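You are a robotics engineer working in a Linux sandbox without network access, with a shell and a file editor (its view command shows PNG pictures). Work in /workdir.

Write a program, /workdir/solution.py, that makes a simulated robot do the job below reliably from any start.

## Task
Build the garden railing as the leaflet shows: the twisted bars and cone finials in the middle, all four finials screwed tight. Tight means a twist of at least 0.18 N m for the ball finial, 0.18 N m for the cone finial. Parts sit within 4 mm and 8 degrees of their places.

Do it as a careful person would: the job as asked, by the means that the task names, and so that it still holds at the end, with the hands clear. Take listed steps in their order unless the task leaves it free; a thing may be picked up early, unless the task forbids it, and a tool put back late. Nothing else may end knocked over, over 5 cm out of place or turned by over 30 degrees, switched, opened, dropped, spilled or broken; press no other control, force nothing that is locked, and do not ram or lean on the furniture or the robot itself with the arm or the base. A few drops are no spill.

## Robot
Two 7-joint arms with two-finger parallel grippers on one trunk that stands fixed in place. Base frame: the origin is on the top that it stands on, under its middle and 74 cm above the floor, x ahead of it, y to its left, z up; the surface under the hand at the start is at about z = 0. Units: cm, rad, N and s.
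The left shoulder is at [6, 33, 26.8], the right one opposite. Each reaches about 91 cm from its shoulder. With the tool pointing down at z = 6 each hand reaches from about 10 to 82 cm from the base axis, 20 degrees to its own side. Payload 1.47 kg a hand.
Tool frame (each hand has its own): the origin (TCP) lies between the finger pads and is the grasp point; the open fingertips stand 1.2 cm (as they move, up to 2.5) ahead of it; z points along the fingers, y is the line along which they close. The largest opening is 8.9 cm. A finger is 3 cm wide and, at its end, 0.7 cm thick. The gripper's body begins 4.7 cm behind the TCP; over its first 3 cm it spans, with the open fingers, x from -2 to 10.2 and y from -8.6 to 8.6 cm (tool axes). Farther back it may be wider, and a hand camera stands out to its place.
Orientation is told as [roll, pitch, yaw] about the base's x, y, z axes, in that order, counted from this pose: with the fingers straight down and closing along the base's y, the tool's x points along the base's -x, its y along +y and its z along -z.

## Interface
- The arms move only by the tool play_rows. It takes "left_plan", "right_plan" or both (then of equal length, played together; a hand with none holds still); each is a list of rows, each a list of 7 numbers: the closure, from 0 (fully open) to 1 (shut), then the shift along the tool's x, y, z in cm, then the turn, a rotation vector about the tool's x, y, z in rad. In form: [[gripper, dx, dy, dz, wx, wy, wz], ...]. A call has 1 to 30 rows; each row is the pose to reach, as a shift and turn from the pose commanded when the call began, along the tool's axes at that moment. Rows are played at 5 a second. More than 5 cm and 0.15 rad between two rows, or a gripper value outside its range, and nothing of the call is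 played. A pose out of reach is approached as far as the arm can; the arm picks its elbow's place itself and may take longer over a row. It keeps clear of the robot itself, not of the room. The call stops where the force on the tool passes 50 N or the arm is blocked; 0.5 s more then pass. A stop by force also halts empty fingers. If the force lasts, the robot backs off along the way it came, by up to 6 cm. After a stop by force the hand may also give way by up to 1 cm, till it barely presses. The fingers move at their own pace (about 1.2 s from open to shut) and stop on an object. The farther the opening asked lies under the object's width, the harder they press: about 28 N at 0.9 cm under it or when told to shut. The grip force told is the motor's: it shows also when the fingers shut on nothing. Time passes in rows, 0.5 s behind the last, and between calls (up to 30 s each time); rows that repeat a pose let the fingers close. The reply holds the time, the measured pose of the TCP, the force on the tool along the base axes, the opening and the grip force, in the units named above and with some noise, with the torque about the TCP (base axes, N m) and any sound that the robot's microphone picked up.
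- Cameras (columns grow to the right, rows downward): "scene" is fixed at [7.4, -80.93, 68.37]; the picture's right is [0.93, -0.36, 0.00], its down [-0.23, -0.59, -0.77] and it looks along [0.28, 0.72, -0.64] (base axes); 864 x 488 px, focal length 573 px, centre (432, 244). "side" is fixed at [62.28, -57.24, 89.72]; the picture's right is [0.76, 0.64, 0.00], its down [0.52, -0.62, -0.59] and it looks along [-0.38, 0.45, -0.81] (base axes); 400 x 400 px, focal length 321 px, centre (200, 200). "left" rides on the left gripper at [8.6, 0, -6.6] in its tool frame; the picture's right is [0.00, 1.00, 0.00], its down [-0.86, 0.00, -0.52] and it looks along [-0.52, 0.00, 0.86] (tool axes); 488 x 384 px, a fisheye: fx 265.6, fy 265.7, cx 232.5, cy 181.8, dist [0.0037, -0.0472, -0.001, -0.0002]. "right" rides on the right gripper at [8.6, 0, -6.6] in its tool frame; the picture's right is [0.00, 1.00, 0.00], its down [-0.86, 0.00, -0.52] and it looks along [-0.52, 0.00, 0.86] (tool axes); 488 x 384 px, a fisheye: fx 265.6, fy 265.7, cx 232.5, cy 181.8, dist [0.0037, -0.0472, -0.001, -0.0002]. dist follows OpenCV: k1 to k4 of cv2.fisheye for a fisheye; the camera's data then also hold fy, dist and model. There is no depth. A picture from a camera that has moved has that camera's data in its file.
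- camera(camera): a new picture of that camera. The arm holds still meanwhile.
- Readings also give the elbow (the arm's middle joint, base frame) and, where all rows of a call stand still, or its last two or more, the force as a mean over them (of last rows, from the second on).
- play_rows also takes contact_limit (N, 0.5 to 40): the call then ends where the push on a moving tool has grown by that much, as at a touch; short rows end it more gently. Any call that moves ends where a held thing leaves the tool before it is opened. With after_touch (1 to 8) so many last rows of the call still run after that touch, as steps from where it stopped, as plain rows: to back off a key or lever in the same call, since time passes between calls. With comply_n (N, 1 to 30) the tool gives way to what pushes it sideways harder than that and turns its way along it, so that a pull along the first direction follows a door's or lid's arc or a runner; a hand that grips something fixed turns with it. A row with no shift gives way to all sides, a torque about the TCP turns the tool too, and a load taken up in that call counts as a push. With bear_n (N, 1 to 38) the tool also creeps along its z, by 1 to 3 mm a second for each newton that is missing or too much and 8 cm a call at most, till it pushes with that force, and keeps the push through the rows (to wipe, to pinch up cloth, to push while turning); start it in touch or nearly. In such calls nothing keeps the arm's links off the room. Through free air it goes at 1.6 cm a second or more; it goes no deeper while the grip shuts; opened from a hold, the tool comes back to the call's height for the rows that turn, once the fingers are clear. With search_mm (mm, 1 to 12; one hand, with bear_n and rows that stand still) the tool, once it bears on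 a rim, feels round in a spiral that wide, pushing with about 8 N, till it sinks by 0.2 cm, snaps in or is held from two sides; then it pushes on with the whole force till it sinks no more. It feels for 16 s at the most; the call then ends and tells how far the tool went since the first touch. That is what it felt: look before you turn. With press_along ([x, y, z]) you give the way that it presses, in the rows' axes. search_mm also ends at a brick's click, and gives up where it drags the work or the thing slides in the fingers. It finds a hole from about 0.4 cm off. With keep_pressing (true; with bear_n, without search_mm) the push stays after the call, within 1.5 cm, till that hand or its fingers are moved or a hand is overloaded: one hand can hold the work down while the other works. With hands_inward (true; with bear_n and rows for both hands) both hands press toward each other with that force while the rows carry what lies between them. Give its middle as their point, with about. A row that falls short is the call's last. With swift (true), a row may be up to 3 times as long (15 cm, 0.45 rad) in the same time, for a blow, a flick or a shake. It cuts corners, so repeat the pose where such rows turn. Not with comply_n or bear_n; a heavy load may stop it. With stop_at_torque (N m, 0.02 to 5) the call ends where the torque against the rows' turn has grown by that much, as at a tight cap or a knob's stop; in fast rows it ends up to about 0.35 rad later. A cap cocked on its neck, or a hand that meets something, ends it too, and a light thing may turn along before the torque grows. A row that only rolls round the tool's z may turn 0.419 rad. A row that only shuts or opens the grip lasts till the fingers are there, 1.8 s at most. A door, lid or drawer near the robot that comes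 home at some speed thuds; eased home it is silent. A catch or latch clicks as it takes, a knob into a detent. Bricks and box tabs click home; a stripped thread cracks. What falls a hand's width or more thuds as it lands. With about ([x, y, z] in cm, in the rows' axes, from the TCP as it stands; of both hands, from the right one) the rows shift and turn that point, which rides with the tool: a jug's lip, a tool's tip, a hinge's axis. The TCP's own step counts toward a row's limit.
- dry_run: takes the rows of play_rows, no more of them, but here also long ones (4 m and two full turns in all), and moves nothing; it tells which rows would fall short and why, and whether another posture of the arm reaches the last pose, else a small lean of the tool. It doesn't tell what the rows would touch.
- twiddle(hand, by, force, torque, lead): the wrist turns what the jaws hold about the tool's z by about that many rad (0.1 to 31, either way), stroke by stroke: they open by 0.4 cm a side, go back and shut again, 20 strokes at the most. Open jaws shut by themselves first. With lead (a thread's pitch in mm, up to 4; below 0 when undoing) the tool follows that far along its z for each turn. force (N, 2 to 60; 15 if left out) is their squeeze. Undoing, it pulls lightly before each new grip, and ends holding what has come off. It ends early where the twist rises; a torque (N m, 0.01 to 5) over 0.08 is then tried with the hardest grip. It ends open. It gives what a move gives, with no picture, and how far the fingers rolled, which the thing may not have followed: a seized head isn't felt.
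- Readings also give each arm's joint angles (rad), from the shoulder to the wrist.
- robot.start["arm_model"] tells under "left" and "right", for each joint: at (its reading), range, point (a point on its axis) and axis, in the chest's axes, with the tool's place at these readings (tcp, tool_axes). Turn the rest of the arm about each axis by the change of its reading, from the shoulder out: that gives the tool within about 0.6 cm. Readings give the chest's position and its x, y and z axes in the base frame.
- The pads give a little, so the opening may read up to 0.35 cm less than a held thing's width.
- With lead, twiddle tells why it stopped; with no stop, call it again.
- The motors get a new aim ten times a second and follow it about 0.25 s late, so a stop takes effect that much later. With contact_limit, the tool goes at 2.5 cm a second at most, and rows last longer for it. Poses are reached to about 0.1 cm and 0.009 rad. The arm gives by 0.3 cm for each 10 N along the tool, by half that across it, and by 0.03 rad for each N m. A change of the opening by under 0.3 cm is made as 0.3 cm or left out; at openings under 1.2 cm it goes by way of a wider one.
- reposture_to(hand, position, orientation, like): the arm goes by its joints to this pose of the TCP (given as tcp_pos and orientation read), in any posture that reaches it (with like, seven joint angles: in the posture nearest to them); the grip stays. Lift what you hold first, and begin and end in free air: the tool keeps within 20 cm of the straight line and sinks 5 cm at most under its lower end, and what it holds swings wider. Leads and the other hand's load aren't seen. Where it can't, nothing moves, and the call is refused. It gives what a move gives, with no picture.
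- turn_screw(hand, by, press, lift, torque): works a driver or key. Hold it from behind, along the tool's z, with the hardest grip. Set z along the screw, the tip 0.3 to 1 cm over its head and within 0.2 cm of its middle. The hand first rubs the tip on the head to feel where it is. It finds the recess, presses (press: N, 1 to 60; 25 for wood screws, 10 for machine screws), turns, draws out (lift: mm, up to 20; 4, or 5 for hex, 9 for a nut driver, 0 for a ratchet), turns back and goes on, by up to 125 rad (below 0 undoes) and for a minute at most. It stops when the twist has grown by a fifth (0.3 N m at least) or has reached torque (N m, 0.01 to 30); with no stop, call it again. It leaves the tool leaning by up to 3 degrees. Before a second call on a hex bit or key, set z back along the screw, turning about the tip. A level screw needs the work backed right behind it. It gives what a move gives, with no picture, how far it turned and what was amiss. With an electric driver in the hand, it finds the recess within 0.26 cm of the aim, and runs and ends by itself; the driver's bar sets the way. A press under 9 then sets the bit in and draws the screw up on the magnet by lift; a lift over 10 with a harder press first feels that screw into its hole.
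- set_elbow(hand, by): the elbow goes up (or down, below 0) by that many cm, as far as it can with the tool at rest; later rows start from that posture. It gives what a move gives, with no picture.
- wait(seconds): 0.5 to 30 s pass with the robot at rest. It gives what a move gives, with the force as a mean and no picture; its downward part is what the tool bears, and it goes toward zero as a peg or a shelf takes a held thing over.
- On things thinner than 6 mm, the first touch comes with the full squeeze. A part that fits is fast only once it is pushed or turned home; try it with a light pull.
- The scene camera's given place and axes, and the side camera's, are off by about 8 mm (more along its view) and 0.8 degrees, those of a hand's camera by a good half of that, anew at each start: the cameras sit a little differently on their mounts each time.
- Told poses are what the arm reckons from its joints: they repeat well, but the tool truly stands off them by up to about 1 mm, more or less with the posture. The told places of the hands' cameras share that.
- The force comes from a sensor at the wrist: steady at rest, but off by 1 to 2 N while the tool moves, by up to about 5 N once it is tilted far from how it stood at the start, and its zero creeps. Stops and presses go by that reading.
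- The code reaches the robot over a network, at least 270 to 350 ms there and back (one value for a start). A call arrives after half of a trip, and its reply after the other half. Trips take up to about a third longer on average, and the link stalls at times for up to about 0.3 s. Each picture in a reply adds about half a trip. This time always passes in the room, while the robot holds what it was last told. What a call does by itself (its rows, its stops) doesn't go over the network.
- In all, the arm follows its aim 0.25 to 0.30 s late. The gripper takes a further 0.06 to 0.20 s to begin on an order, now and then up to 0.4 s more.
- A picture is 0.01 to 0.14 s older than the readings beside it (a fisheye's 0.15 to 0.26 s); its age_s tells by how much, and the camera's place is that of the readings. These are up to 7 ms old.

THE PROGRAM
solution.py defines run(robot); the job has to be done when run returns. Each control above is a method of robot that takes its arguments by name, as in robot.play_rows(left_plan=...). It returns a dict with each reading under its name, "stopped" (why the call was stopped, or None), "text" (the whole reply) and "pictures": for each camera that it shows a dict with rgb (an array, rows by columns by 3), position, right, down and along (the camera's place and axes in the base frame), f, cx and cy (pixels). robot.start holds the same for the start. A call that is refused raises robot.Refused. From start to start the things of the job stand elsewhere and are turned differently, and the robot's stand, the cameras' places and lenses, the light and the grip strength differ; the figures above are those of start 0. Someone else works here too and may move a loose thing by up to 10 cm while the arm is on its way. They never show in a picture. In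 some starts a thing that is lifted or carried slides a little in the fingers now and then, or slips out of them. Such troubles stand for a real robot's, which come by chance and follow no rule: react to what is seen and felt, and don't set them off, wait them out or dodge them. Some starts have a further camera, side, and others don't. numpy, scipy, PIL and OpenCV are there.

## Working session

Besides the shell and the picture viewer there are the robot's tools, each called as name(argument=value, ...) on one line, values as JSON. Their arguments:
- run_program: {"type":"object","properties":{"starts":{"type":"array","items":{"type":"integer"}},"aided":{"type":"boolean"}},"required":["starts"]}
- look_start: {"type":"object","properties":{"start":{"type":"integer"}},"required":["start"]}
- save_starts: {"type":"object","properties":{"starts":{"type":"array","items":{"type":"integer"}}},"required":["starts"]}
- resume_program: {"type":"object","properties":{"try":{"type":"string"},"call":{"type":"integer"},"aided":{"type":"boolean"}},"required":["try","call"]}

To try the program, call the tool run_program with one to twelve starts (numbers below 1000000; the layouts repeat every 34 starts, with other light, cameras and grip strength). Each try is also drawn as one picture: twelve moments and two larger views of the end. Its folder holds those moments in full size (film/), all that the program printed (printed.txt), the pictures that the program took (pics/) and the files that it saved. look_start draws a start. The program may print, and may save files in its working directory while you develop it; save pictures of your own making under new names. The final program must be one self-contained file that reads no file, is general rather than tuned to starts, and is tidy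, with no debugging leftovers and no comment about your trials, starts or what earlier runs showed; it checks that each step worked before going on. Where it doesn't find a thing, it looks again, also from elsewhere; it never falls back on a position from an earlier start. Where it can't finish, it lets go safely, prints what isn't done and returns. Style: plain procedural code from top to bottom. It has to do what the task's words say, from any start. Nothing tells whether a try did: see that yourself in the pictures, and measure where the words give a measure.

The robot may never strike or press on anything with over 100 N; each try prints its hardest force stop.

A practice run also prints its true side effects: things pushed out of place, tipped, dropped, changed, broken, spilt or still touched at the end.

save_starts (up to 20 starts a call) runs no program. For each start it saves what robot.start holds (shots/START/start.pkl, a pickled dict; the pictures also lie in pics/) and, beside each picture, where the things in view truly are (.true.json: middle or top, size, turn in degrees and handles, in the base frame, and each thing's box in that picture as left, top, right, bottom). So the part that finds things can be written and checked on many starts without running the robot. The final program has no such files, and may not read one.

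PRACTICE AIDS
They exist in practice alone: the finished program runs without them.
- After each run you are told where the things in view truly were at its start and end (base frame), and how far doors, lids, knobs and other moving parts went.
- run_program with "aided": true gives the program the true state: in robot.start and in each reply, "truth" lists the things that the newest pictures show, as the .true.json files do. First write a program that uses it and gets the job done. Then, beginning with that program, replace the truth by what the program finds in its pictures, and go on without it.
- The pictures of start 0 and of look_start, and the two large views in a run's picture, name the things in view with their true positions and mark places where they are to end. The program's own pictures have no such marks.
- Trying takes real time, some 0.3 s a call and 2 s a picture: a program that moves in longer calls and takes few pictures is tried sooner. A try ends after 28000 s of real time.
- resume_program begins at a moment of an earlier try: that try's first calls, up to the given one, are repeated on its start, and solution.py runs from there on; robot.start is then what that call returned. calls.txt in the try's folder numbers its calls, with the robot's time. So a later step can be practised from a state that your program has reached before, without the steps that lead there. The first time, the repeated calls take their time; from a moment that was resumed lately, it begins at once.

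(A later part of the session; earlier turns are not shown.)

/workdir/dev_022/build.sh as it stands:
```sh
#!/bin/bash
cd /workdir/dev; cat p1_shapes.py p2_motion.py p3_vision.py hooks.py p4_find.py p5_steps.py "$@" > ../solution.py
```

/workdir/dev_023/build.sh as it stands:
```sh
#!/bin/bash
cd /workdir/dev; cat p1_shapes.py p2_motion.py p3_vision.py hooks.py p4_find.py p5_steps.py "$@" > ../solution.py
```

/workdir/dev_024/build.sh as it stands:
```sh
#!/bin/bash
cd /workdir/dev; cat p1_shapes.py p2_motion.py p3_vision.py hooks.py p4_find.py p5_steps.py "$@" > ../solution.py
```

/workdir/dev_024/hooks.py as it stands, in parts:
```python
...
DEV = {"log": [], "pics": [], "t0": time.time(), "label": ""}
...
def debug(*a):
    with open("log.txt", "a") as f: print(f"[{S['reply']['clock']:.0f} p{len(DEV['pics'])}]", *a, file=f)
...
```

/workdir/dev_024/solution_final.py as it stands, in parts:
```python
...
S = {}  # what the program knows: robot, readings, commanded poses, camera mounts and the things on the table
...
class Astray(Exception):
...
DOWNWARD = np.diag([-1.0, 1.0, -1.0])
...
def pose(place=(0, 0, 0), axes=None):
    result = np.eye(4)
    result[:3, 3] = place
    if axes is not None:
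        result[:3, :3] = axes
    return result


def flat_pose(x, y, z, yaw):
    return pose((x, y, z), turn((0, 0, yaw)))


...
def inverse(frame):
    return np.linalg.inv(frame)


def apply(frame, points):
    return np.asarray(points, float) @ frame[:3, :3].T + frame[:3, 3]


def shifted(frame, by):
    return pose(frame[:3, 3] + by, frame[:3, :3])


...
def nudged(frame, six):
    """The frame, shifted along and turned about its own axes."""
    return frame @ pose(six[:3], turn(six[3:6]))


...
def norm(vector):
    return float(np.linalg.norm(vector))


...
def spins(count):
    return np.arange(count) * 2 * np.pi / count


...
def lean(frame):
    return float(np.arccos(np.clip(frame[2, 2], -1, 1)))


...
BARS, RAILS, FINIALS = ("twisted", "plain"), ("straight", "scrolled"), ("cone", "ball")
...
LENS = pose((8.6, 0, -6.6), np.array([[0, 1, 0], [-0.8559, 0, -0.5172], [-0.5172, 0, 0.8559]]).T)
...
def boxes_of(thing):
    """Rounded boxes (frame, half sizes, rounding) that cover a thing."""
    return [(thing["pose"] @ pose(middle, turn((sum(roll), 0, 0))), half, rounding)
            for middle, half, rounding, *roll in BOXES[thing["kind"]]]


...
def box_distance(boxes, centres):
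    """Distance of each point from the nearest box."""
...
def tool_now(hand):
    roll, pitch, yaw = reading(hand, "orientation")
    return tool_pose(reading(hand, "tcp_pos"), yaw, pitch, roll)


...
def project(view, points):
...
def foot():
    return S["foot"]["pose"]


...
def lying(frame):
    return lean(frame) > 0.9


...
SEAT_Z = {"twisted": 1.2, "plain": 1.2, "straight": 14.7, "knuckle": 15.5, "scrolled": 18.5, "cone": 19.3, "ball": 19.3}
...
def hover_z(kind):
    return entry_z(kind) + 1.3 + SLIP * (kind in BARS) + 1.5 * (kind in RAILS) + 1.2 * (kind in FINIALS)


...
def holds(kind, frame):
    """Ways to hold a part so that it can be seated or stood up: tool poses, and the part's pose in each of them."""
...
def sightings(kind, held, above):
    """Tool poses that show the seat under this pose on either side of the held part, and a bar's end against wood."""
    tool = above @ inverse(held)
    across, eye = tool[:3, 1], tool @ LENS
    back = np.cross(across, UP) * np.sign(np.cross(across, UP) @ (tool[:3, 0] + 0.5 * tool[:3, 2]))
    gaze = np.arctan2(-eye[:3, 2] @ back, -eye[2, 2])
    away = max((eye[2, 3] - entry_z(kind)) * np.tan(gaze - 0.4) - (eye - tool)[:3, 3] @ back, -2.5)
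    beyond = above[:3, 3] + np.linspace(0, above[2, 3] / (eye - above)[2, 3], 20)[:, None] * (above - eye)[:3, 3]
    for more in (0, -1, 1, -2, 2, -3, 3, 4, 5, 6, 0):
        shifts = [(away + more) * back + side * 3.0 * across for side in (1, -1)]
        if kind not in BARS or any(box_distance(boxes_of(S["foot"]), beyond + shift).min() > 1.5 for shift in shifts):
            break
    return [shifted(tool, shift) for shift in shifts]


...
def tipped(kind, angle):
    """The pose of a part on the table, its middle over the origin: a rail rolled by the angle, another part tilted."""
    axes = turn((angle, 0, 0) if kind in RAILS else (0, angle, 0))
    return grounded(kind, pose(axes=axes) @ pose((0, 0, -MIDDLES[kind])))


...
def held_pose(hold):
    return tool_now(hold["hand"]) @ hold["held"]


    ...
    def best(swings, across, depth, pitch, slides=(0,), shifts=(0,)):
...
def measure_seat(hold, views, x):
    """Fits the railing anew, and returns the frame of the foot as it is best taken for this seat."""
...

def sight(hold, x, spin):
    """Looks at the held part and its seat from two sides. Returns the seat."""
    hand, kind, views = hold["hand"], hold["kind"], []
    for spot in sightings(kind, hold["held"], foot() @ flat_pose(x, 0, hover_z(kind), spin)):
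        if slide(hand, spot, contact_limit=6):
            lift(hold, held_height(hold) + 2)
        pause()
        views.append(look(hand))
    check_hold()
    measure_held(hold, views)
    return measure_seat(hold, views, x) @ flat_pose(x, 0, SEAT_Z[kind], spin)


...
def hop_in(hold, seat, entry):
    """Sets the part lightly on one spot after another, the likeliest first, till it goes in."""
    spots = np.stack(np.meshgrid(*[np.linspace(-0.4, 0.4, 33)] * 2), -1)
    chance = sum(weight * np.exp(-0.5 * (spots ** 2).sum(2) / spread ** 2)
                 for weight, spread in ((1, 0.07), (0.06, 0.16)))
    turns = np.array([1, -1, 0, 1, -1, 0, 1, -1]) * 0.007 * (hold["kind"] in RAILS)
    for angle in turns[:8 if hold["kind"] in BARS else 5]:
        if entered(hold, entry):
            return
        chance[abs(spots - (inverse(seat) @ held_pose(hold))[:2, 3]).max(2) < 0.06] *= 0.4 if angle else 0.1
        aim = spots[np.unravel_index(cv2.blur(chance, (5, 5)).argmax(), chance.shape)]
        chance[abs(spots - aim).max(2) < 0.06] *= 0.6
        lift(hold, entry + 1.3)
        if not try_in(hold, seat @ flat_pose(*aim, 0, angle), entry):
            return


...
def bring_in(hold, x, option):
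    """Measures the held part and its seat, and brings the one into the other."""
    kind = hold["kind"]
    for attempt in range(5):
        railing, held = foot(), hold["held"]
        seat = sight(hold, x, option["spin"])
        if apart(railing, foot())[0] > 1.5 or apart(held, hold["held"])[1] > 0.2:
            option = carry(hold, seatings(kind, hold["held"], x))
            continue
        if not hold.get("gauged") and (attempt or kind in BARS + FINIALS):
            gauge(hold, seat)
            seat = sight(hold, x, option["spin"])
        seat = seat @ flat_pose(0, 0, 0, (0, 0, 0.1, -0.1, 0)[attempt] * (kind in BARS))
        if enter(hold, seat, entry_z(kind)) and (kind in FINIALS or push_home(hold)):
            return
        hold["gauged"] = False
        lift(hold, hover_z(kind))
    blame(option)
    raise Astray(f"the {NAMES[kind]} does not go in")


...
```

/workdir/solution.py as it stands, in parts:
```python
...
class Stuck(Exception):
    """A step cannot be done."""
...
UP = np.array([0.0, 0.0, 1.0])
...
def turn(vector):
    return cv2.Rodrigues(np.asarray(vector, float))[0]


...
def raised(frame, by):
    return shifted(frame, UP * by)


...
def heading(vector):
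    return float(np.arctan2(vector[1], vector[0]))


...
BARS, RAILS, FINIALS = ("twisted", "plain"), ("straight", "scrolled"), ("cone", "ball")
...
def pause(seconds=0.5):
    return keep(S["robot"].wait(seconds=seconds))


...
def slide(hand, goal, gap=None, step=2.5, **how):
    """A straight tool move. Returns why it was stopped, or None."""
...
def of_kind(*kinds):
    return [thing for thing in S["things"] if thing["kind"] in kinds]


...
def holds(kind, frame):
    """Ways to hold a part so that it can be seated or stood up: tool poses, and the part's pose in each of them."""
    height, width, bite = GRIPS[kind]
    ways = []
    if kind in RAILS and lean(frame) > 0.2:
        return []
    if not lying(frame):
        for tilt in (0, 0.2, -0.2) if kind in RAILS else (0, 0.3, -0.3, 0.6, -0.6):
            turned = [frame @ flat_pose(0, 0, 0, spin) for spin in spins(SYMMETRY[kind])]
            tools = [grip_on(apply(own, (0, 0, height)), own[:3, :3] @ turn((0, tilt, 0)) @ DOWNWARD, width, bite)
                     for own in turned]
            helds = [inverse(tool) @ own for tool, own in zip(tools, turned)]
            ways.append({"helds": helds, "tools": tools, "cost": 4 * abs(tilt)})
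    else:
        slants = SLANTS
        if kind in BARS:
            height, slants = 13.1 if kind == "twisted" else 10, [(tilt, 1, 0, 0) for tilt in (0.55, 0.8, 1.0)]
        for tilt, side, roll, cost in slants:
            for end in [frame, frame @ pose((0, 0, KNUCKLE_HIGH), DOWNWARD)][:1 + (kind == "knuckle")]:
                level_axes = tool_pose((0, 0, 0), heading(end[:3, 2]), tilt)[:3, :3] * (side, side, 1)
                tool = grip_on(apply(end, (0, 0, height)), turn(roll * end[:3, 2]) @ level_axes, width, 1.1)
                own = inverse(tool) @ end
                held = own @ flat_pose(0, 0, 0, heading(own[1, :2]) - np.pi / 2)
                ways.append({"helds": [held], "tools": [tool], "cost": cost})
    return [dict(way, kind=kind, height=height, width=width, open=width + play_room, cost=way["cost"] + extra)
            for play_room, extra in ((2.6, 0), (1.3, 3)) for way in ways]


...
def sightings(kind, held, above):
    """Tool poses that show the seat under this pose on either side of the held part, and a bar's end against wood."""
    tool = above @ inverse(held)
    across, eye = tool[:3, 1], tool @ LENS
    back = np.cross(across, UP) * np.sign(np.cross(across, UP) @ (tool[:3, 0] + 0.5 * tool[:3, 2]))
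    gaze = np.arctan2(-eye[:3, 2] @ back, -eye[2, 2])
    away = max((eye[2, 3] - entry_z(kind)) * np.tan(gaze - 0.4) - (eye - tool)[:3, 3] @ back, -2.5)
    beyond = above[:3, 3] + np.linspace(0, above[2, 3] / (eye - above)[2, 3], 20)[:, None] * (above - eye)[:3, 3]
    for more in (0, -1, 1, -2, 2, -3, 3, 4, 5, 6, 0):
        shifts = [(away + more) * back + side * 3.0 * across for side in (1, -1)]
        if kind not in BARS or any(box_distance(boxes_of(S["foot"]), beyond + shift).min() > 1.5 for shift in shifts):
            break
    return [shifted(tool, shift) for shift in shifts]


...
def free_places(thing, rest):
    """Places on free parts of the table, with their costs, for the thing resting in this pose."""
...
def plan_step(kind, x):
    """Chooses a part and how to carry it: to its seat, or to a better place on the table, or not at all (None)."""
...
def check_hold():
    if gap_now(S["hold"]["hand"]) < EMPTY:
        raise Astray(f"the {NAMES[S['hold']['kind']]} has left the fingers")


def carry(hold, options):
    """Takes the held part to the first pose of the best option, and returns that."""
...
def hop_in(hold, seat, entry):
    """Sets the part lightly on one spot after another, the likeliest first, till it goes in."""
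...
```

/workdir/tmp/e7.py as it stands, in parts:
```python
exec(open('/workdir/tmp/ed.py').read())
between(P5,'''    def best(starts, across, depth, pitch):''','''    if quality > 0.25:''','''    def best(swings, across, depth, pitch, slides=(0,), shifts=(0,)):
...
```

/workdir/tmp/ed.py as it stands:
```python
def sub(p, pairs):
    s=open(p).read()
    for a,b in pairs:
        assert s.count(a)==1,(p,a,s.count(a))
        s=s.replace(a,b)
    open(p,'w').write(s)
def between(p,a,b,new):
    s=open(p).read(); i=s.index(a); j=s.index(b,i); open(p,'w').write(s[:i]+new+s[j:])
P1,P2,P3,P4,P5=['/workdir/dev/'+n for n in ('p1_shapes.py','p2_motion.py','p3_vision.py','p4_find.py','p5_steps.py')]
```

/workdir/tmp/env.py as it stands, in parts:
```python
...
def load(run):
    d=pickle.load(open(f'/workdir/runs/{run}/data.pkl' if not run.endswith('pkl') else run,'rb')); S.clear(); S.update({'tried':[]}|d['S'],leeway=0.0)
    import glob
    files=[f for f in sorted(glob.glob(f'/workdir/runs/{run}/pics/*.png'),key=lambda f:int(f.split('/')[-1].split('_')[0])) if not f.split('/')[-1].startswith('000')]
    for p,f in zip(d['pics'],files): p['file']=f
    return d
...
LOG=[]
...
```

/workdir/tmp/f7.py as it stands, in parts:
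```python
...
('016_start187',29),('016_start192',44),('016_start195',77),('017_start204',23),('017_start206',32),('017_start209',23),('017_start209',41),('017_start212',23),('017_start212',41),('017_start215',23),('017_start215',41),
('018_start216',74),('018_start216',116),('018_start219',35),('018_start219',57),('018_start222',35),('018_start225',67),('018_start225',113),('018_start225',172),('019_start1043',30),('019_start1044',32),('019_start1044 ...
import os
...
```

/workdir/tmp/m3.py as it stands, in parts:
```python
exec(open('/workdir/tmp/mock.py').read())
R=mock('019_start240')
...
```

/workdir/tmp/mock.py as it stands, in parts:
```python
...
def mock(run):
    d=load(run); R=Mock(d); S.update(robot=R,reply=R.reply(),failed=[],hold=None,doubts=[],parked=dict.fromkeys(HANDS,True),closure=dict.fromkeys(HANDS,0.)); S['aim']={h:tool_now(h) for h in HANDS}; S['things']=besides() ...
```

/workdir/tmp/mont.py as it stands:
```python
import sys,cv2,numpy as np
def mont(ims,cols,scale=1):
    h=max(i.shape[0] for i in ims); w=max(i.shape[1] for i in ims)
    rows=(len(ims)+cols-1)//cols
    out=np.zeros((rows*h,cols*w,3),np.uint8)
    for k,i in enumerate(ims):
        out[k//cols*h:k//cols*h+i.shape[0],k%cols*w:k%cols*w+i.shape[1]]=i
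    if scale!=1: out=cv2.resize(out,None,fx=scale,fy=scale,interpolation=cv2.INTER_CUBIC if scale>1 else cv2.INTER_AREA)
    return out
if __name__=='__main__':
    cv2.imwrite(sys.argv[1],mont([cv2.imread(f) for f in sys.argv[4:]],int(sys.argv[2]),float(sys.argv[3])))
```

```bash
cd /workdir; python3 - <<'EOF'
import glob,re,pickle,numpy as np
out=[]
for f in sorted(glob.glob('runs/0[12]*/data.pkl')):
    if int(f[5:8])<19: continue
    try: L=[l for l in pickle.load(open(f,'rb'))['log'] if 'clock' in l and l['call']!='dry_run']
    except Exception: continue
    for k,l in enumerate(L):
        if l['args'].get('search_mm')==3 and L[k+1]['call']=='twiddle':
            h='left' if 'left_plan' in l['args'] else 'right'
            n=sum(x['call']=='twiddle' for x in L[k:k+12])
            out.append((round(l['clock']-L[k-1]['clock'],1),f[5:-9],n>2,re.search(r'touch: (\[.*?\])',l['text']).group(1),round(l[h+'_tcp_pos'][2]-L[k-1][h+'_tcp_pos'][2],2),l[h+'_contact_force'],l[h+'_wrist_torque'],l[h+'_finger_gap'],(l['stopped'] or '')[:70]))
for o in sorted(out): print(*o)
EOF
```

```text
4.6 021_start296 True [0.05, 0.0, -0.01] -0.36 [-0.9, -0.5, 0.4] [-0.09, 0.09, 0.01] 2.57 stopped in row 3 (right hand): it sank and bears again, or is held fro
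5.4 019_start246 False [0.05, 0.21, -0.71] -0.77 [-0.7, 1.7, 1.3] [-0.06, -0.09, -0.03] 2.52 stopped in row 3 (right hand): it sank and bears again, or is held fro
5.4 023_start349 True [-0.04, 0.13, 0.0] -0.33 [2.5, -0.6, 0.7] [0.04, 0.15, -0.06] 2.69 stopped in row 3 (left hand): it sank and bears again, or is held from
5.6 023_start347 True [0.06, -0.12, -0.16] -0.18 [-2.7, 2.7, -1.8] [-0.09, -0.19, 0.01] 2.55 stopped in row 3 (right hand): it sank and bears again, or is held fro
5.7 022_start312 True [-0.04, -0.01, -0.21] -0.22 [0.0, 0.1, 0.1] [0.08, 0.09, 0.02] 2.64 stopped in row 3 (right hand): it sank and bears again, or is held fro
5.9 022_start321 True [0.0, 0.13, -0.19] -0.21 [4.2, -2.2, -1.0] [0.02, 0.13, 0.0] 2.55 stopped in row 3 (left hand): it sank and bears again, or is held from
6.3 021_start293 True [0.07, -0.04, -0.11] -0.33 [-2.2, -2.0, 1.1] [0.14, -0.17, -0.03] 2.65 stopped in row 3 (right hand): it sank and bears again, or is held fro
6.5 022_start312 True [-0.18, 0.02, -0.21] -0.21 [0.1, -0.3, 0.8] [-0.17, -0.09, 0.01] 2.55 stopped in row 3 (left hand): it sank and bears again, or is held from
6.5 023_start358 True [-0.05, 0.0, -0.2] -0.24 [-1.9, 1.3, 0.2] [-0.05, -0.11, 0.01] 2.68 stopped in row 3 (left hand): it sank and bears again, or is held from
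6.8 021_start296 True [0.02, 0.13, -0.11] -0.17 [1.0, 0.2, 1.2] [0.03, -0.04, 0.02] 2.64 stopped in row 3 (left hand): it sank and bears again, or is held from
7.2 022_start316 True [-0.18, 0.05, -0.19] -0.22 [0.6, 1.0, 1.3] [-0.02, 0.12, 0.02] 2.64 stopped in row 3 (left hand): it sank and bears again, or is held from
7.3 022_start324 True [0.01, -0.02, -0.19] -0.17 [-1.2, 0.6, 0.8] [0.02, -0.01, 0.02] 2.67 stopped in row 3 (left hand): it sank and bears again, or is held from
7.6 020_start261 True [-0.05, -0.14, -0.19] -0.39 [0.7, -0.3, 2.0] [0.04, -0.01, 0.03] 2.69 stopped in row 3 (right hand): it sank and bears again, or is held fro
7.6 023_start341 True [0.07, -0.08, -0.19] -0.36 [-1.4, -1.4, -1.3] [0.04, -0.01, 0.03] 2.68 stopped in row 3 (right hand): it sank and bears again, or is held fro
7.7 023_start351 True [-0.04, -0.08, -0.19] -0.28 [0.4, 0.4, -0.2] [-0.03, -0.03, 0.0] 2.67 stopped in row 3 (right hand): it sank and bears again, or is held fro
7.8 019_start239 False [-0.22, 0.44, -0.64] -0.68 [-1.8, 0.2, 1.2] [0.05, -0.14, -0.01] 2.52 stopped in row 3 (left hand): it sank and bears again, or is held from
7.8 021_start304 True [-0.02, -0.01, -0.18] -0.23 [0.4, -0.6, 1.4] [0.21, 0.13, -0.02] 2.64 stopped in row 3 (right hand): it sank and bears again, or is held fro
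7.9 020_start260 True [-0.11, -0.09, 0.0] -0.34 [-0.5, 3.0, -0.6] [-0.25, -0.21, -0.01] 2.67 stopped in row 3 (right hand): it sank and bears again, or is held fro
8.2 019_start245 True [-0.13, 0.02, -0.22] -0.22 [-0.8, 1.0, 1.2] [0.05, -0.08, 0.01] 2.6 stopped in row 3 (right hand): it sank and bears again, or is held fro
8.2 021_start286 True [-0.01, -0.02, -0.15] -0.17 [-0.7, -0.8, 1.5] [-0.12, 0.13, -0.01] 2.59 stopped in row 3 (right hand): it sank and bears again, or is held fro
8.4 020_start265 True [-0.06, 0.0, -0.23] -0.24 [1.0, -1.1, 0.4] [-0.09, 0.05, 0.0] 2.55 stopped in row 3 (right hand): it sank and bears again, or is held fro
8.8 020_start266 True [0.01, 0.03, -0.2] -0.18 [-0.5, 0.2, 1.2] [0.0, 0.0, -0.05] 2.65 stopped in row 3 (left hand): it sank and bears again, or is held from
8.8 020_start267 True [-0.2, -0.01, -0.17] -0.2 [1.8, -1.0, 0.3] [-0.01, -0.08, 0.01] 2.6 stopped in row 3 (left hand): it sank and bears again, or is held from
8.8 020_start268 True [-0.33, 0.02, -0.13] -0.17 [2.4, -1.6, 0.2] [0.14, 0.15, -0.01] 2.55 stopped in row 3 (left hand): it sank and bears again, or is held from
8.8 023_start358 True [0.03, -0.03, -0.21] -0.19 [0.4, 2.1, 0.2] [-0.06, 0.01, 0.01] 2.64 stopped in row 3 (right hand): it sank and bears again, or is held fro
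9.1 020_start264 True [-0.08, -0.13, -0.18] -0.36 [0.9, 1.8, 0.4] [-0.11, -0.03, -0.02] 2.55 stopped in row 3 (right hand): it sank and bears again, or is held fro
9.3 019_start246 False [-0.08, -0.03, -0.73] -0.88 [-0.6, 0.3, 2.0] [-0.15, -0.12, -0.02] 2.69 stopped in row 3 (right hand): it sank and bears again, or is held fro
9.3 022_start326 True [-0.33, -0.01, -0.19] -0.16 [0.0, 2.3, 0.0] [-0.17, -0.14, -0.05] 2.69 stopped in row 3 (right hand): it sank and bears again, or is held fro
9.3 023_start349 True [0.01, 0.14, -0.18] -0.39 [1.6, -1.4, 0.1] [0.16, 0.1, -0.06] 2.69 stopped in row 3 (left hand): it sank and bears again, or is held from
9.4 020_start269 True [0.02, 0.07, -0.03] -0.22 [0.9, -0.1, 0.8] [-0.02, -0.01, -0.02] 2.55 stopped in row 3 (left hand): it sank and bears again, or is held from
9.4 023_start356 True [-0.05, -0.27, -0.27] -0.3 [0.0, 2.0, 0.0] [-0.17, -0.11, 0.05] 2.52 stopped in row 3 (right hand): it sank and bears again, or is held fro
9.8 021_start303 True [-0.01, 0.17, 0.0] -0.33 [-0.6, -0.5, -0.2] [0.04, -0.03, -0.01] 2.67 stopped in row 3 (left hand): it sank and bears again, or is held from
9.9 021_start277 True [0.17, -0.03, -0.02] -0.35 [-1.0, 2.1, 0.3] [-0.16, 0.24, 0.02] 2.67 stopped in row 3 (left hand): it sank and bears again, or is held from
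10.2 023_start342 True [-0.55, -0.04, -0.2] -0.19 [-0.1, -1.0, 0.1] [0.03, -0.15, 0.04] 2.65 stopped in row 3 (left hand): it sank and bears again, or is held from
10.4 021_start286 True [-0.02, 0.14, -0.15] -0.14 [0.4, -1.3, 0.0] [0.14, -0.05, 0.0] 2.68 stopped in row 3 (left hand): it sank and bears again, or is held from
10.5 019_start249 True [0.08, -0.03, -0.27] -0.24 [-0.8, -0.1, 1.1] [-0.17, 0.15, 0.01] 2.65 stopped in row 3 (right hand): it sank and bears again, or is held fro
10.7 022_start326 True [-0.24, 0.03, -0.19] -0.19 [0.0, -1.4, 0.1] [-0.11, -0.12, -0.03] 2.53 stopped in row 3 (right hand): it sank and bears again, or is held fro
10.9 020_start261 True [-0.01, 0.27, -0.19] -0.18 [1.3, -2.5, 0.9] [0.16, -0.02, 0.0] 2.69 stopped in row 3 (left hand): it sank and bears again, or is held from
11.0 020_start265 True [-0.07, -0.1, -0.19] -0.38 [0.8, 0.3, 0.7] [0.0, 0.09, -0.01] 2.59 stopped in row 3 (right hand): it sank and bears again, or is held fro
11.3 023_start342 True [-0.33, 0.05, -0.2] -0.38 [-0.8, -0.3, 0.1] [0.05, -0.17, 0.01] 2.68 stopped in row 3 (left hand): it sank and bears again, or is held from
11.7 022_start321 True [0.04, 0.17, -0.18] -0.27 [-0.2, -0.8, 0.8] [0.04, 0.06, 0.03] 2.69 stopped in row 3 (left hand): it sank and bears again, or is held from
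12.3 021_start285 True [-0.1, -0.34, -0.21] -0.21 [0.4, -0.3, 0.5] [0.08, -0.02, -0.03] 2.64 stopped in row 3 (right hand): it sank and bears again, or is held fro
12.5 023_start348 True [0.03, -0.25, -0.21] -0.24 [0.1, 2.9, 1.4] [-0.13, -0.11, 0.04] 2.56 stopped in row 3 (right hand): it sank and bears again, or is held fro
12.6 021_start293 True [-0.01, 0.03, -0.21] -0.21 [0.0, 0.7, -0.3] [-0.09, 0.08, 0.01] 2.56 stopped in row 3 (left hand): it sank and bears again, or is held from
13.0 023_start342 True [-0.52, 0.03, -0.23] -0.42 [-0.1, -1.8, 0.6] [-0.03, -0.14, 0.04] 2.55 stopped in row 3 (left hand): it sank and bears again, or is held from
13.1 020_start266 True [-0.06, -0.3, -0.04] -0.2 [1.2, 1.4, -1.4] [-0.1, 0.0, 0.0] 2.52 stopped in row 3 (right hand): it sank and bears again, or is held fro
13.4 022_start309 True [0.11, -0.28, -0.24] -0.24 [0.6, 0.3, 0.7] [0.02, -0.06, 0.01] 2.52 stopped in row 3 (right hand): it sank and bears again, or is held fro
14.4 022_start323 True [0.03, -0.28, -0.18] -0.2 [1.1, 2.0, 0.1] [0.05, 0.05, 0.01] 2.64 stopped in row 3 (right hand): it sank and bears again, or is held fro
15.5 022_start306 True [-0.01, 0.2, -0.19] -0.38 [0.4, -0.3, 0.6] [-0.01, -0.01, 0.01] 2.69 stopped in row 3 (left hand): it sank and bears again, or is held from
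15.7 019_start245 False [0.15, -0.31, -0.42] -0.45 [-0.3, -0.3, 1.4] [-0.02, -0.15, 0.0] 2.65 stopped in row 3 (left hand): it sank and bears again, or is held from
15.9 019_start246 True [0.07, 0.16, -0.27] -0.4 [2.1, -1.3, 1.0] [0.22, 0.11, -0.01] 2.64 stopped in row 3 (left hand): it sank and bears again, or is held from
15.9 020_start264 True [-0.03, -0.09, -0.01] -0.4 [0.5, -0.7, 0.3] [-0.05, 0.02, -0.01] 2.59 stopped in row 3 (right hand): it sank and bears again, or is held fro
17.4 021_start296 True [-0.23, 0.15, -0.12] -0.12 [3.2, -0.7, 3.5] [-0.07, -0.08, 0.02] 2.52 
17.4 023_start351 True [0.14, -0.43, -0.2] -0.21 [-0.8, 1.4, 4.3] [-0.09, 0.1, 0.01] 2.64 
17.5 019_start245 False [0.47, -0.53, -0.26] -0.26 [-0.1, 0.5, 3.2] [0.0, -0.06, -0.04] 2.52 
17.5 019_start245 False [0.67, -0.26, -0.58] -0.63 [4.0, 3.8, 6.2] [0.12, -0.32, -0.08] 2.65 
17.5 019_start246 False [0.21, 0.59, -0.54] -0.56 [-2.6, 0.6, 4.8] [-0.12, -0.19, -0.07] 2.64 
17.5 019_start246 True [0.34, -0.26, -0.25] -0.26 [-2.0, 0.3, 4.2] [-0.07, 0.1, 0.0] 2.52 
17.5 019_start247 True [-0.07, 0.14, -0.17] -0.17 [7.2, 1.8, 4.3] [0.23, 0.11, 0.04] 2.64 
17.5 020_start263 True [-0.3, 0.01, -0.03] -0.03 [1.9, -0.4, 2.6] [-0.18, -0.03, 0.01] 2.56 
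17.5 020_start264 True [-0.17, -0.1, -0.21] -0.23 [3.1, 1.5, 1.6] [-0.05, -0.29, -0.02] 2.59 
17.5 020_start268 True [-0.28, -0.06, -0.02] -0.03 [2.9, -2.1, 3.0] [0.08, 0.02, 0.03] 2.53 
17.5 021_start284 True [-0.33, -0.01, -0.22] -0.23 [1.1, -4.8, 4.6] [0.01, 0.06, 0.04] 2.64 
17.5 021_start285 True [-0.06, -0.04, -0.26] -0.26 [-3.0, -3.0, 3.2] [0.15, -0.03, 0.03] 2.57 
17.5 023_start355 True [0.15, 0.46, -0.17] -0.14 [3.0, -3.3, -0.6] [-0.13, 0.0, 0.01] 2.56 
17.6 019_start240 False [0.19, 0.16, -0.44] -0.49 [-4.6, -4.0, 3.2] [-0.12, -0.12, 0.06] 2.52 
17.6 019_start240 False [0.49, 0.06, -0.44] -0.45 [-2.8, 1.6, 1.8] [0.17, -0.25, 0.01] 2.64 
17.6 021_start284 True [-0.09, -0.05, -0.04] -0.23 [-0.8, 1.6, 2.9] [-0.03, -0.11, -0.05] 2.53 
17.7 020_start263 True [0.11, 0.03, -0.04] -0.25 [-0.7, -2.0, -0.7] [-0.2, 0.12, -0.01] 2.52 
17.7 020_start268 True [0.05, -0.02, -0.03] -0.16 [-0.2, 5.3, 5.8] [0.22, 0.27, -0.01] 2.65 
17.7 022_start323 True [0.04, 0.04, -0.03] -0.21 [-4.5, 1.9, 4.6] [-0.29, -0.12, -0.02] 2.64 
17.8 021_start305 True [0.04, -0.11, -0.01] -0.32 [-0.3, 1.2, 2.8] [0.1, -0.02, 0.01] 2.6 
17.9 021_start305 True [-0.04, -0.27, -0.05] -0.4 [2.5, 1.4, 2.9] [-0.13, 0.1, 0.05] 2.52 
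17.9 022_start324 True [-0.11, 0.04, -0.02] -0.19 [0.4, -4.2, 0.7] [-0.13, -0.07, 0.01] 2.67 
17.9 023_start356 True [-0.02, 0.25, -0.08] -0.32 [1.2, -0.1, 4.7] [-0.07, 0.15, 0.02] 2.55 
18.1 019_start246 False [-0.14, 0.03, -0.6] -0.84 [-0.5, 1.6, 4.9] [-0.15, -0.1, -0.01] 2.52 
18.1 023_start355 True [-0.02, -0.08, -0.03] -0.35 [3.0, 0.5, 2.6] [0.02, -0.18, 0.01] 2.56 
```

```bash
cd /workdir; cat > tmp/e_25.py <<'EOF'
exec(open('/workdir/tmp/ed.py').read())
sub(P5,[
("""    for more in (0, -1, 1, -2, 2, -3, 3, 4, 5, 6, 0):
        shifts = [(away + more) * back + side * 3.0 * across for side in (1, -1)]
""","""    for more in (0, -1, 1, -2, 2, -3, 3, -4, 4, -5, 5, -6, 6, 0):
        shifts = [max(away + more, -5.5) * back + side * 3.0 * across for side in (1, -1)]
"""),
('''def sight(hold, x, spin):
    """Looks at the held part and its seat from two sides. Returns the seat."""
''','''def slant(hold):
    """A level vector from a held bar's end toward the camera, which grows as a leaning hand flattens the view."""
    eye = (tool_now(hold["hand"]) @ LENS - held_pose(hold))[:3, 3]
    far = norm(eye[:2])
    return eye * (1, 1, 0) / far * np.clip(far / eye[2] - 0.45, 0, 1.2) * (hold["kind"] in BARS)


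def sight(hold, x, spin):
    """Looks at the held part and its seat from two sides. Returns the seat; a flat view shows that a little near."""
'''),
("""    return measure_seat(hold, views, x) @ flat_pose(x, 0, SEAT_Z[kind], spin)""",
"""    return shifted(measure_seat(hold, views, x) @ flat_pose(x, 0, SEAT_Z[kind], spin), -0.22 * slant(hold))"""),
('''    """Sets the part lightly on one spot after another, the likeliest first, till it goes in."""
    spots = np.stack(np.meshgrid(*[np.linspace(-0.4, 0.4, 33)] * 2), -1)
    chance = sum(weight * np.exp(-0.5 * (spots ** 2).sum(2) / spread ** 2)
                 for weight, spread in ((1, 0.07), (0.06, 0.16)))
''','''    """Sets the part lightly on one spot after another, the likeliest first, till it goes in.

    A flat view leaves more doubt along the line of sight. Misses before the last sighting still count a little.
    """
    spots, along = np.stack(np.meshgrid(*[np.linspace(-0.4, 0.4, 33)] * 2), -1), 1.7 * slant(hold) @ seat[:3, :2]
    square = (spots ** 2).sum(2) - (spots @ along) ** 2 / (1 + along @ along)
    chance = sum(weight * np.exp(-0.5 * square / spread ** 2) for weight, spread in ((1, 0.07), (0.06, 0.16)))
    left = hold["unmissed"] = np.sqrt(hold.get("unmissed", np.ones_like(chance)))
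'''),
("""        chance[abs(spots - (inverse(seat) @ held_pose(hold))[:2, 3]).max(2) < 0.06] *= 0.4 if angle else 0.1
        aim = spots[np.unravel_index(cv2.blur(chance, (5, 5)).argmax(), chance.shape)]
        chance[abs(spots - aim).max(2) < 0.06] *= 0.6
""","""        left[abs(spots - (inverse(seat) @ held_pose(hold))[:2, 3]).max(2) < 0.06] *= 0.4 if angle else 0.1
        aim = spots[np.unravel_index(cv2.blur(chance * left, (5, 5)).argmax(), chance.shape)]
        left[abs(spots - aim).max(2) < 0.06] *= 0.6
"""),
("""[attempt] * (kind in BARS))""","""[attempt] * (kind == "twisted"))"""),
])
EOF
python3 tmp/e_25.py; cat > tmp/t5.py <<'EOF'
exec(open('/workdir/tmp/env.py').read())
d=load('023_start341'); p=d['pics'][0]
for kind in BARS:
  for frame in (tipped(kind,np.pi/2),np.eye(4)):
    for H in holds(kind,frame)[:3 if lying(frame) else 5]:
      for sw in (0,.1,-.1):
        held=nudged(H['helds'][0]@pose((0,0,H['height'])),(0,0,0,0,sw,0))@pose((0,0,-H['height'])); out=[]
        for spin in spins(4):
            x=12 if kind=='plain' else 4
            above=foot()@flat_pose(x,0,hover_z(kind),spin); T=sightings(kind,held,above); best=[]
            for t in T:
                v=dict(p,eye=t@LENS); end=(t@held)[:3,3]; eye=v['eye'][:3,3]; line=end+np.linspace(0,end[2]/(eye-end)[2],30)[:,None]*(end-eye)
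                best.append(box_distance(boxes_of(S['foot']),line).min())
            out.append(f"{max(best):.1f} e{project(v,end)[1]:.0f} s{project(v,apply(foot(),(x,0,4.6)))[1]:.0f}")
        print(kind,'ly' if lying(frame) else 'up',round(lean(t@pose(axes=DOWNWARD)),2),sw,' | '.join(out))
EOF
python3 tmp/t5.py
```

```text
twisted ly 1.02 0 1.4 e9 s82 | 10.4 e9 s82 | 2.4 e9 s86 | 10.4 e9 s82
twisted ly 1.12 0.1 24.4 e-4 s-443 | 32.2 e-4 s-443 | 17.0 e-4 s-443 | 32.2 e-4 s-443
twisted ly 0.92 -0.1 1.4 e22 s84 | 5.7 e22 s84 | 1.8 e22 s102 | 5.7 e22 s84
twisted ly 0.77 0 1.4 e46 s87 | 1.6 e46 s92 | 1.4 e46 s87 | 1.6 e46 s92
twisted ly 0.87 0.1 1.4 e33 s85 | 3.1 e33 s85 | 1.4 e33 s85 | 3.1 e33 s85
twisted ly 0.67 -0.1 1.4 e59 s89 | 1.6 e59 s105 | 1.4 e59 s89 | 1.6 e59 s105
twisted ly 0.57 0 1.4 e74 s90 | 2.1 e74 s52 | 1.4 e74 s90 | 2.1 e74 s52
twisted ly 0.67 0.1 1.4 e61 s89 | 2.2 e61 s110 | 1.4 e61 s89 | 2.2 e61 s110
twisted ly 0.47 -0.1 1.4 e88 s91 | 2.0 e88 s67 | 1.4 e88 s91 | 2.0 e88 s67
twisted up 0.0 0 1.4 e139 s98 | 3.5 e139 s98 | 1.4 e139 s98 | 3.5 e139 s98
twisted up 0.1 0.1 1.4 e125 s81 | 3.7 e125 s81 | 1.4 e125 s81 | 3.7 e125 s81
twisted up 0.1 -0.1 1.4 e153 s114 | 3.3 e153 s114 | 1.4 e153 s114 | 3.3 e153 s114
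twisted up 0.3 0 1.4 e182 s148 | 2.6 e182 s148 | 1.4 e182 s148 | 2.6 e182 s148
twisted up 0.2 0.1 1.4 e169 s132 | 3.0 e169 s132 | 1.4 e169 s132 | 3.0 e169 s132
twisted up 0.4 -0.1 1.4 e196 s164 | 2.3 e196 s164 | 1.4 e196 s164 | 2.3 e196 s164
twisted up 0.3 0 1.4 e96 s79 | 2.1 e96 s70 | 1.4 e96 s79 | 2.1 e96 s70
twisted up 0.4 0.1 1.4 e82 s81 | 1.6 e82 s64 | 1.4 e82 s81 | 1.6 e82 s64
twisted up 0.2 -0.1 1.4 e110 s78 | 2.7 e110 s78 | 1.4 e110 s78 | 2.7 e110 s78
twisted up 0.6 0 1.4 e224 s198 | 1.7 e224 s198 | 1.4 e224 s198 | 1.7 e224 s198
twisted up 0.5 0.1 1.4 e211 s182 | 2.0 e211 s182 | 1.4 e211 s182 | 2.0 e211 s182
twisted up 0.7 -0.1 1.4 e238 s214 | 2.3 e238 s205 | 1.4 e238 s214 | 2.3 e238 s205
twisted up 0.6 0 1.4 e52 s81 | 1.8 e52 s100 | 1.4 e52 s81 | 1.8 e52 s100
twisted up 0.7 0.1 1.4 e38 s82 | 1.9 e38 s87 | 1.4 e38 s82 | 1.9 e38 s87
twisted up 0.5 -0.1 1.4 e66 s81 | 1.6 e66 s48 | 1.4 e66 s81 | 1.6 e66 s48
plain ly 1.02 0 -0.3 e56 s84 | 2.0 e56 s97 | 0.1 e56 s84 | 2.0 e56 s97
plain ly 1.12 0.1 26.5 e47 s-425 | 24.8 e47 s-425 | 7.0 e47 s-425 | 24.8 e47 s-425
plain ly 0.92 -0.1 -0.3 e64 s86 | 1.6 e64 s57 | 1.0 e64 s86 | 1.6 e64 s57
plain ly 0.77 0 1.7 e84 s65 | 1.8 e84 s72 | 1.4 e84 s91 | 1.8 e84 s72
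plain ly 0.87 0.1 1.7 e75 s61 | 1.6 e75 s67 | 1.4 e75 s88 | 1.6 e75 s67
plain ly 0.67 -0.1 1.8 e94 s70 | 1.8 e94 s78 | 1.4 e94 s92 | 1.8 e94 s78
plain ly 0.57 0 1.5 e107 s86 | 1.6 e107 s94 | 1.4 e107 s94 | 1.6 e107 s94
plain ly 0.67 0.1 1.6 e97 s78 | 1.6 e97 s85 | 1.4 e97 s92 | 1.6 e97 s85
plain ly 0.47 -0.1 1.5 e117 s95 | 2.0 e117 s95 | 1.4 e117 s95 | 2.0 e117 s95
plain up 0.0 0 1.9 e139 s98 | 3.5 e139 s98 | 1.4 e139 s98 | 3.5 e139 s98
plain up 0.1 0.1 2.2 e125 s81 | 3.5 e125 s81 | 1.4 e125 s81 | 3.5 e125 s81
plain up 0.1 -0.1 1.7 e153 s114 | 3.3 e153 s114 | 1.4 e153 s114 | 3.3 e153 s114
plain up 0.3 0 1.9 e182 s139 | 2.6 e182 s148 | 1.4 e182 s148 | 2.6 e182 s148
plain up 0.2 0.1 1.6 e169 s132 | 3.0 e169 s132 | 1.4 e169 s132 | 3.0 e169 s132
plain up 0.4 -0.1 1.7 e196 s155 | 2.3 e196 s164 | 1.4 e196 s164 | 2.3 e196 s164
plain up 0.3 0 1.7 e96 s61 | 2.1 e96 s70 | 1.4 e96 s79 | 2.1 e96 s70
plain up 0.4 0.1 1.9 e82 s45 | 1.6 e82 s64 | 1.4 e82 s81 | 1.6 e82 s64
plain up 0.2 -0.1 1.5 e110 s78 | 2.7 e110 s78 | 1.4 e110 s78 | 2.7 e110 s78
plain up 0.6 0 1.9 e224 s180 | 1.7 e224 s198 | 1.4 e224 s198 | 1.7 e224 s198
plain up 0.5 0.1 2.1 e211 s164 | 2.0 e211 s182 | 1.4 e211 s182 | 2.0 e211 s182
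plain up 0.7 -0.1 2.4 e238 s188 | 2.3 e238 s205 | 1.4 e238 s214 | 2.3 e238 s205
plain up 0.6 0 0.9 e52 s81 | 1.8 e52 s100 | 1.9 e52 s111 | 1.8 e52 s100
plain up 0.7 0.1 1.4 e38 s82 | 1.9 e38 s87 | 2.0 e38 s98 | 1.9 e38 s87
plain up 0.5 -0.1 1.5 e66 s39 | 1.6 e66 s48 | 1.0 e66 s81 | 1.6 e66 s48
```

```bash
cd /workdir; cat > tmp/e_26.py <<'EOF'
exec(open('/workdir/tmp/ed.py').read())
sub(P5,[
("np.sign(np.cross(across, UP) @ (tool[:3, 0] + 0.5 * tool[:3, 2]))","np.sign(np.cross(across, UP) @ tool[:3, 0])"),
("""            height, slants = 13.1 if kind == "twisted" else 10, [(tilt, 1, 0, 0) for tilt in (0.55, 0.8, 1.0)]
""","""            height, slants = 13.1 if kind == "twisted" else 10, [(1.0, 1, 0, 0), (0.85, 1, 0, 0.5), (0.7, 1, 0, 2)]
"""),
])
EOF
python3 tmp/e_26.py; python3 tmp/t5.py | grep " ly "; cat > dev/e11.py <<'EOF'


# ---- experiment: practise bars that lie on the table
import os
_put, _take = put, take
LAID = set()
def put(hold, x):
    if x in LAID or "stowed" not in hold["thing"] or x == -4 and os.getcwd()[-1] in "13579" or x == 4 and os.getcwd()[-1] in "02468":
        return _put(hold, x)
    LAID.add(x)
    options = []
    for frame, cost in free_places({"kind": hold["kind"], "pose": foot()}, tipped(hold["kind"], np.pi / 2))[::3]:
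        way = frame[:3, 2]
        for spin in spins(4):
            tool = pose(frame[:3, 3] * (1, 1, 0) + 0.5 * UP, turn((0, 0, heading(way))) @ turn((0, 0.25, 0)) @ turn((0, 0, spin))) @ inverse(hold["held"])
            if abs(tool[:3, 1] @ way) < 0.3:
                options.append({"path": [raised(tool, 9), tool], "cost": cost + 3 * np.random.rand()})
    option = carry(hold, options)
    slide(hold["hand"], option["path"][-1], step=1, contact_limit=5)
    debug("DROP", hold["kind"])
    set_gap(hold["hand"], 3); pause(2); slide(hold["hand"], raised(S["aim"][hold["hand"]], 9)); set_gap(hold["hand"], 0)
    check_hold()
def take(thing, plan):
    if time.time() - DEV["t0"] > 3000 or thing["kind"] not in BARS: raise Stuck("dev time")
    return _take(thing, plan)
EOF
dev/build.sh e11.py; python3 -c "import ast;ast.parse(open('solution.py').read())"; mkdir -p dev_025; cp dev/p?_*.py dev/hooks.py dev/e11.py dev_025/; cat > tmp/m4.py <<'EOF'
exec(open('/workdir/tmp/mock.py').read())
exec(open('/workdir/dev/e11.py').read())
recognise=lambda *a:None
R=mock('019_start242'); import pickle
S['things']=[t for t in S['things'] if t['kind'] not in BARS+RAILS+('knuckle',)+FINIALS]
b=of_kind('block')[0]; S['things'].append({'kind':'plain','pose':b['pose']@pose((2.5,0,.8)),'stowed':True})
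thing,plan=plan_step('plain',12.)
_sg=set_gap
def set_gap(hand,gap):
    R.width=plan['width'] if gap==0 else 0
    return _sg(hand,gap)
hold=take(thing,plan); put(hold,12.); print(LOG[-3:], held_pose(hold).round(2), slant(hold))
seat=foot()@pose((12,0,1.2)); try_in=lambda h,s,e:True; lift=lambda *a:None; entered=lambda *a:False
held_pose=lambda h:seat@pose((*(LOG[-1][1] if LOG and LOG[-1][0]=='hop' else (0,0)),0))
for sl in (0,.6,.95):
    slant=lambda h:seat[:3,0]*sl; hold.pop('unmissed',None)
    for k in range(3): LOG.clear(); hop_in(hold,seat,4.6); print(sl,[tuple(l[1].round(2).tolist()) for l in LOG])
EOF
python3 tmp/m4.py
```

```text
twisted ly 0.57 0 1.4 e74 s90 | 2.1 e74 s52 | 1.4 e74 s90 | 2.1 e74 s52
twisted ly 0.67 0.1 1.4 e61 s89 | 2.2 e61 s110 | 1.4 e61 s89 | 2.2 e61 s110
twisted ly 0.47 -0.1 1.4 e88 s91 | 2.0 e88 s67 | 1.4 e88 s91 | 2.0 e88 s67
twisted ly 0.72 0 1.4 e53 s88 | 2.4 e53 s103 | 1.4 e53 s88 | 2.4 e53 s103
twisted ly 0.82 0.1 1.4 e40 s86 | 1.6 e40 s86 | 1.4 e40 s86 | 1.6 e40 s86
twisted ly 0.62 -0.1 1.4 e66 s90 | 1.6 e66 s112 | 1.4 e66 s90 | 1.6 e66 s112
twisted ly 0.87 0 1.4 e31 s85 | 3.4 e31 s85 | 1.4 e31 s85 | 3.4 e31 s85
twisted ly 0.97 0.1 1.4 e18 s83 | 7.1 e18 s83 | 2.2 e18 s96 | 7.1 e18 s83
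twisted ly 0.77 -0.1 1.4 e45 s87 | 1.8 e45 s92 | 1.4 e45 s87 | 1.8 e45 s92
plain ly 0.57 0 1.5 e107 s86 | 1.6 e107 s94 | 1.4 e107 s94 | 1.6 e107 s94
plain ly 0.67 0.1 1.6 e97 s78 | 1.6 e97 s85 | 1.4 e97 s92 | 1.6 e97 s85
plain ly 0.47 -0.1 1.5 e117 s95 | 2.0 e117 s95 | 1.4 e117 s95 | 2.0 e117 s95
plain ly 0.72 0 1.7 e90 s71 | 1.7 e90 s78 | 1.4 e90 s92 | 1.7 e90 s78
plain ly 0.82 0.1 1.6 e80 s66 | 1.6 e80 s72 | 1.4 e80 s89 | 1.6 e80 s72
plain ly 0.62 -0.1 1.7 e100 s78 | 1.8 e100 s86 | 1.4 e100 s93 | 1.8 e100 s86
plain ly 0.87 0 1.6 e73 s61 | 1.8 e73 s61 | 1.4 e73 s88 | 1.8 e73 s61
plain ly 0.97 0.1 -0.3 e64 s85 | 1.5 e64 s60 | 1.1 e64 s85 | 1.5 e64 s60
plain ly 0.77 -0.1 1.7 e82 s65 | 1.7 e82 s72 | 1.4 e82 s90 | 1.7 e82 s72
[('grip', [42.47, 4.93, 15.51], [0.0, 0.0, -1.486], 'F', [0, 0, 0], 'gap', 1.2, 'every row is in reach'), ('DROP', 'plain')] [[-0.97  0.    0.25 38.  ]
 [-0.   -1.    0.   32.5 ]
 [ 0.25 -0.    0.97  9.5 ]
 [ 0.    0.    0.    1.  ]] [0.285 0.    0.   ]
0 [(-0.05, -0.05), (0.05, 0.05), (0.08, -0.08), (-0.08, 0.08), (-0.18, -0.03), (-0.03, -0.18), (0.18, 0.03), (0.03, 0.18)]
0 [(0.0, 0.12), (0.03, -0.12), (-0.12, 0.03), (0.12, 0.0), (-0.1, -0.1), (0.12, 0.12), (0.15, -0.12), (-0.12, 0.15)]
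0 [(-0.05, 0.12), (0.05, -0.05), (0.08, 0.08), (-0.08, -0.05), (-0.18, 0.1), (-0.15, -0.15), (0.0, 0.25), (0.05, -0.18)]
0.6 [(-0.12, 0.0), (0.12, 0.0), (0.0, -0.1), (0.0, 0.1), (-0.12, -0.12), (0.12, -0.12), (-0.12, 0.12), (0.12, 0.12)]
0.6 [(0.12, 0.05), (-0.12, 0.0), (-0.25, 0.0), (0.25, 0.0), (0.08, -0.08), (0.0, 0.12), (-0.05, -0.12), (0.12, 0.18)]
0.6 [(-0.12, 0.08), (0.12, -0.03), (-0.12, -0.05), (0.12, 0.1), (0.0, -0.12), (0.2, -0.12), (-0.25, -0.12), (0.25, 0.12)]
0.95 [(-0.12, 0.0), (0.12, 0.0), (0.0, -0.1), (0.0, 0.1), (0.25, 0.0), (-0.25, 0.0), (-0.12, -0.12), (0.12, -0.12)]
0.95 [(-0.12, 0.08), (0.12, 0.08), (0.12, -0.05), (-0.12, -0.05), (0.25, -0.08), (0.25, 0.08), (-0.25, -0.08), (-0.25, 0.08)]
0.95 [(0.0, -0.12), (0.0, 0.12), (-0.2, 0.05), (0.12, -0.1), (0.12, 0.03), (-0.12, 0.12), (-0.12, -0.08), (0.12, 0.15)]
```

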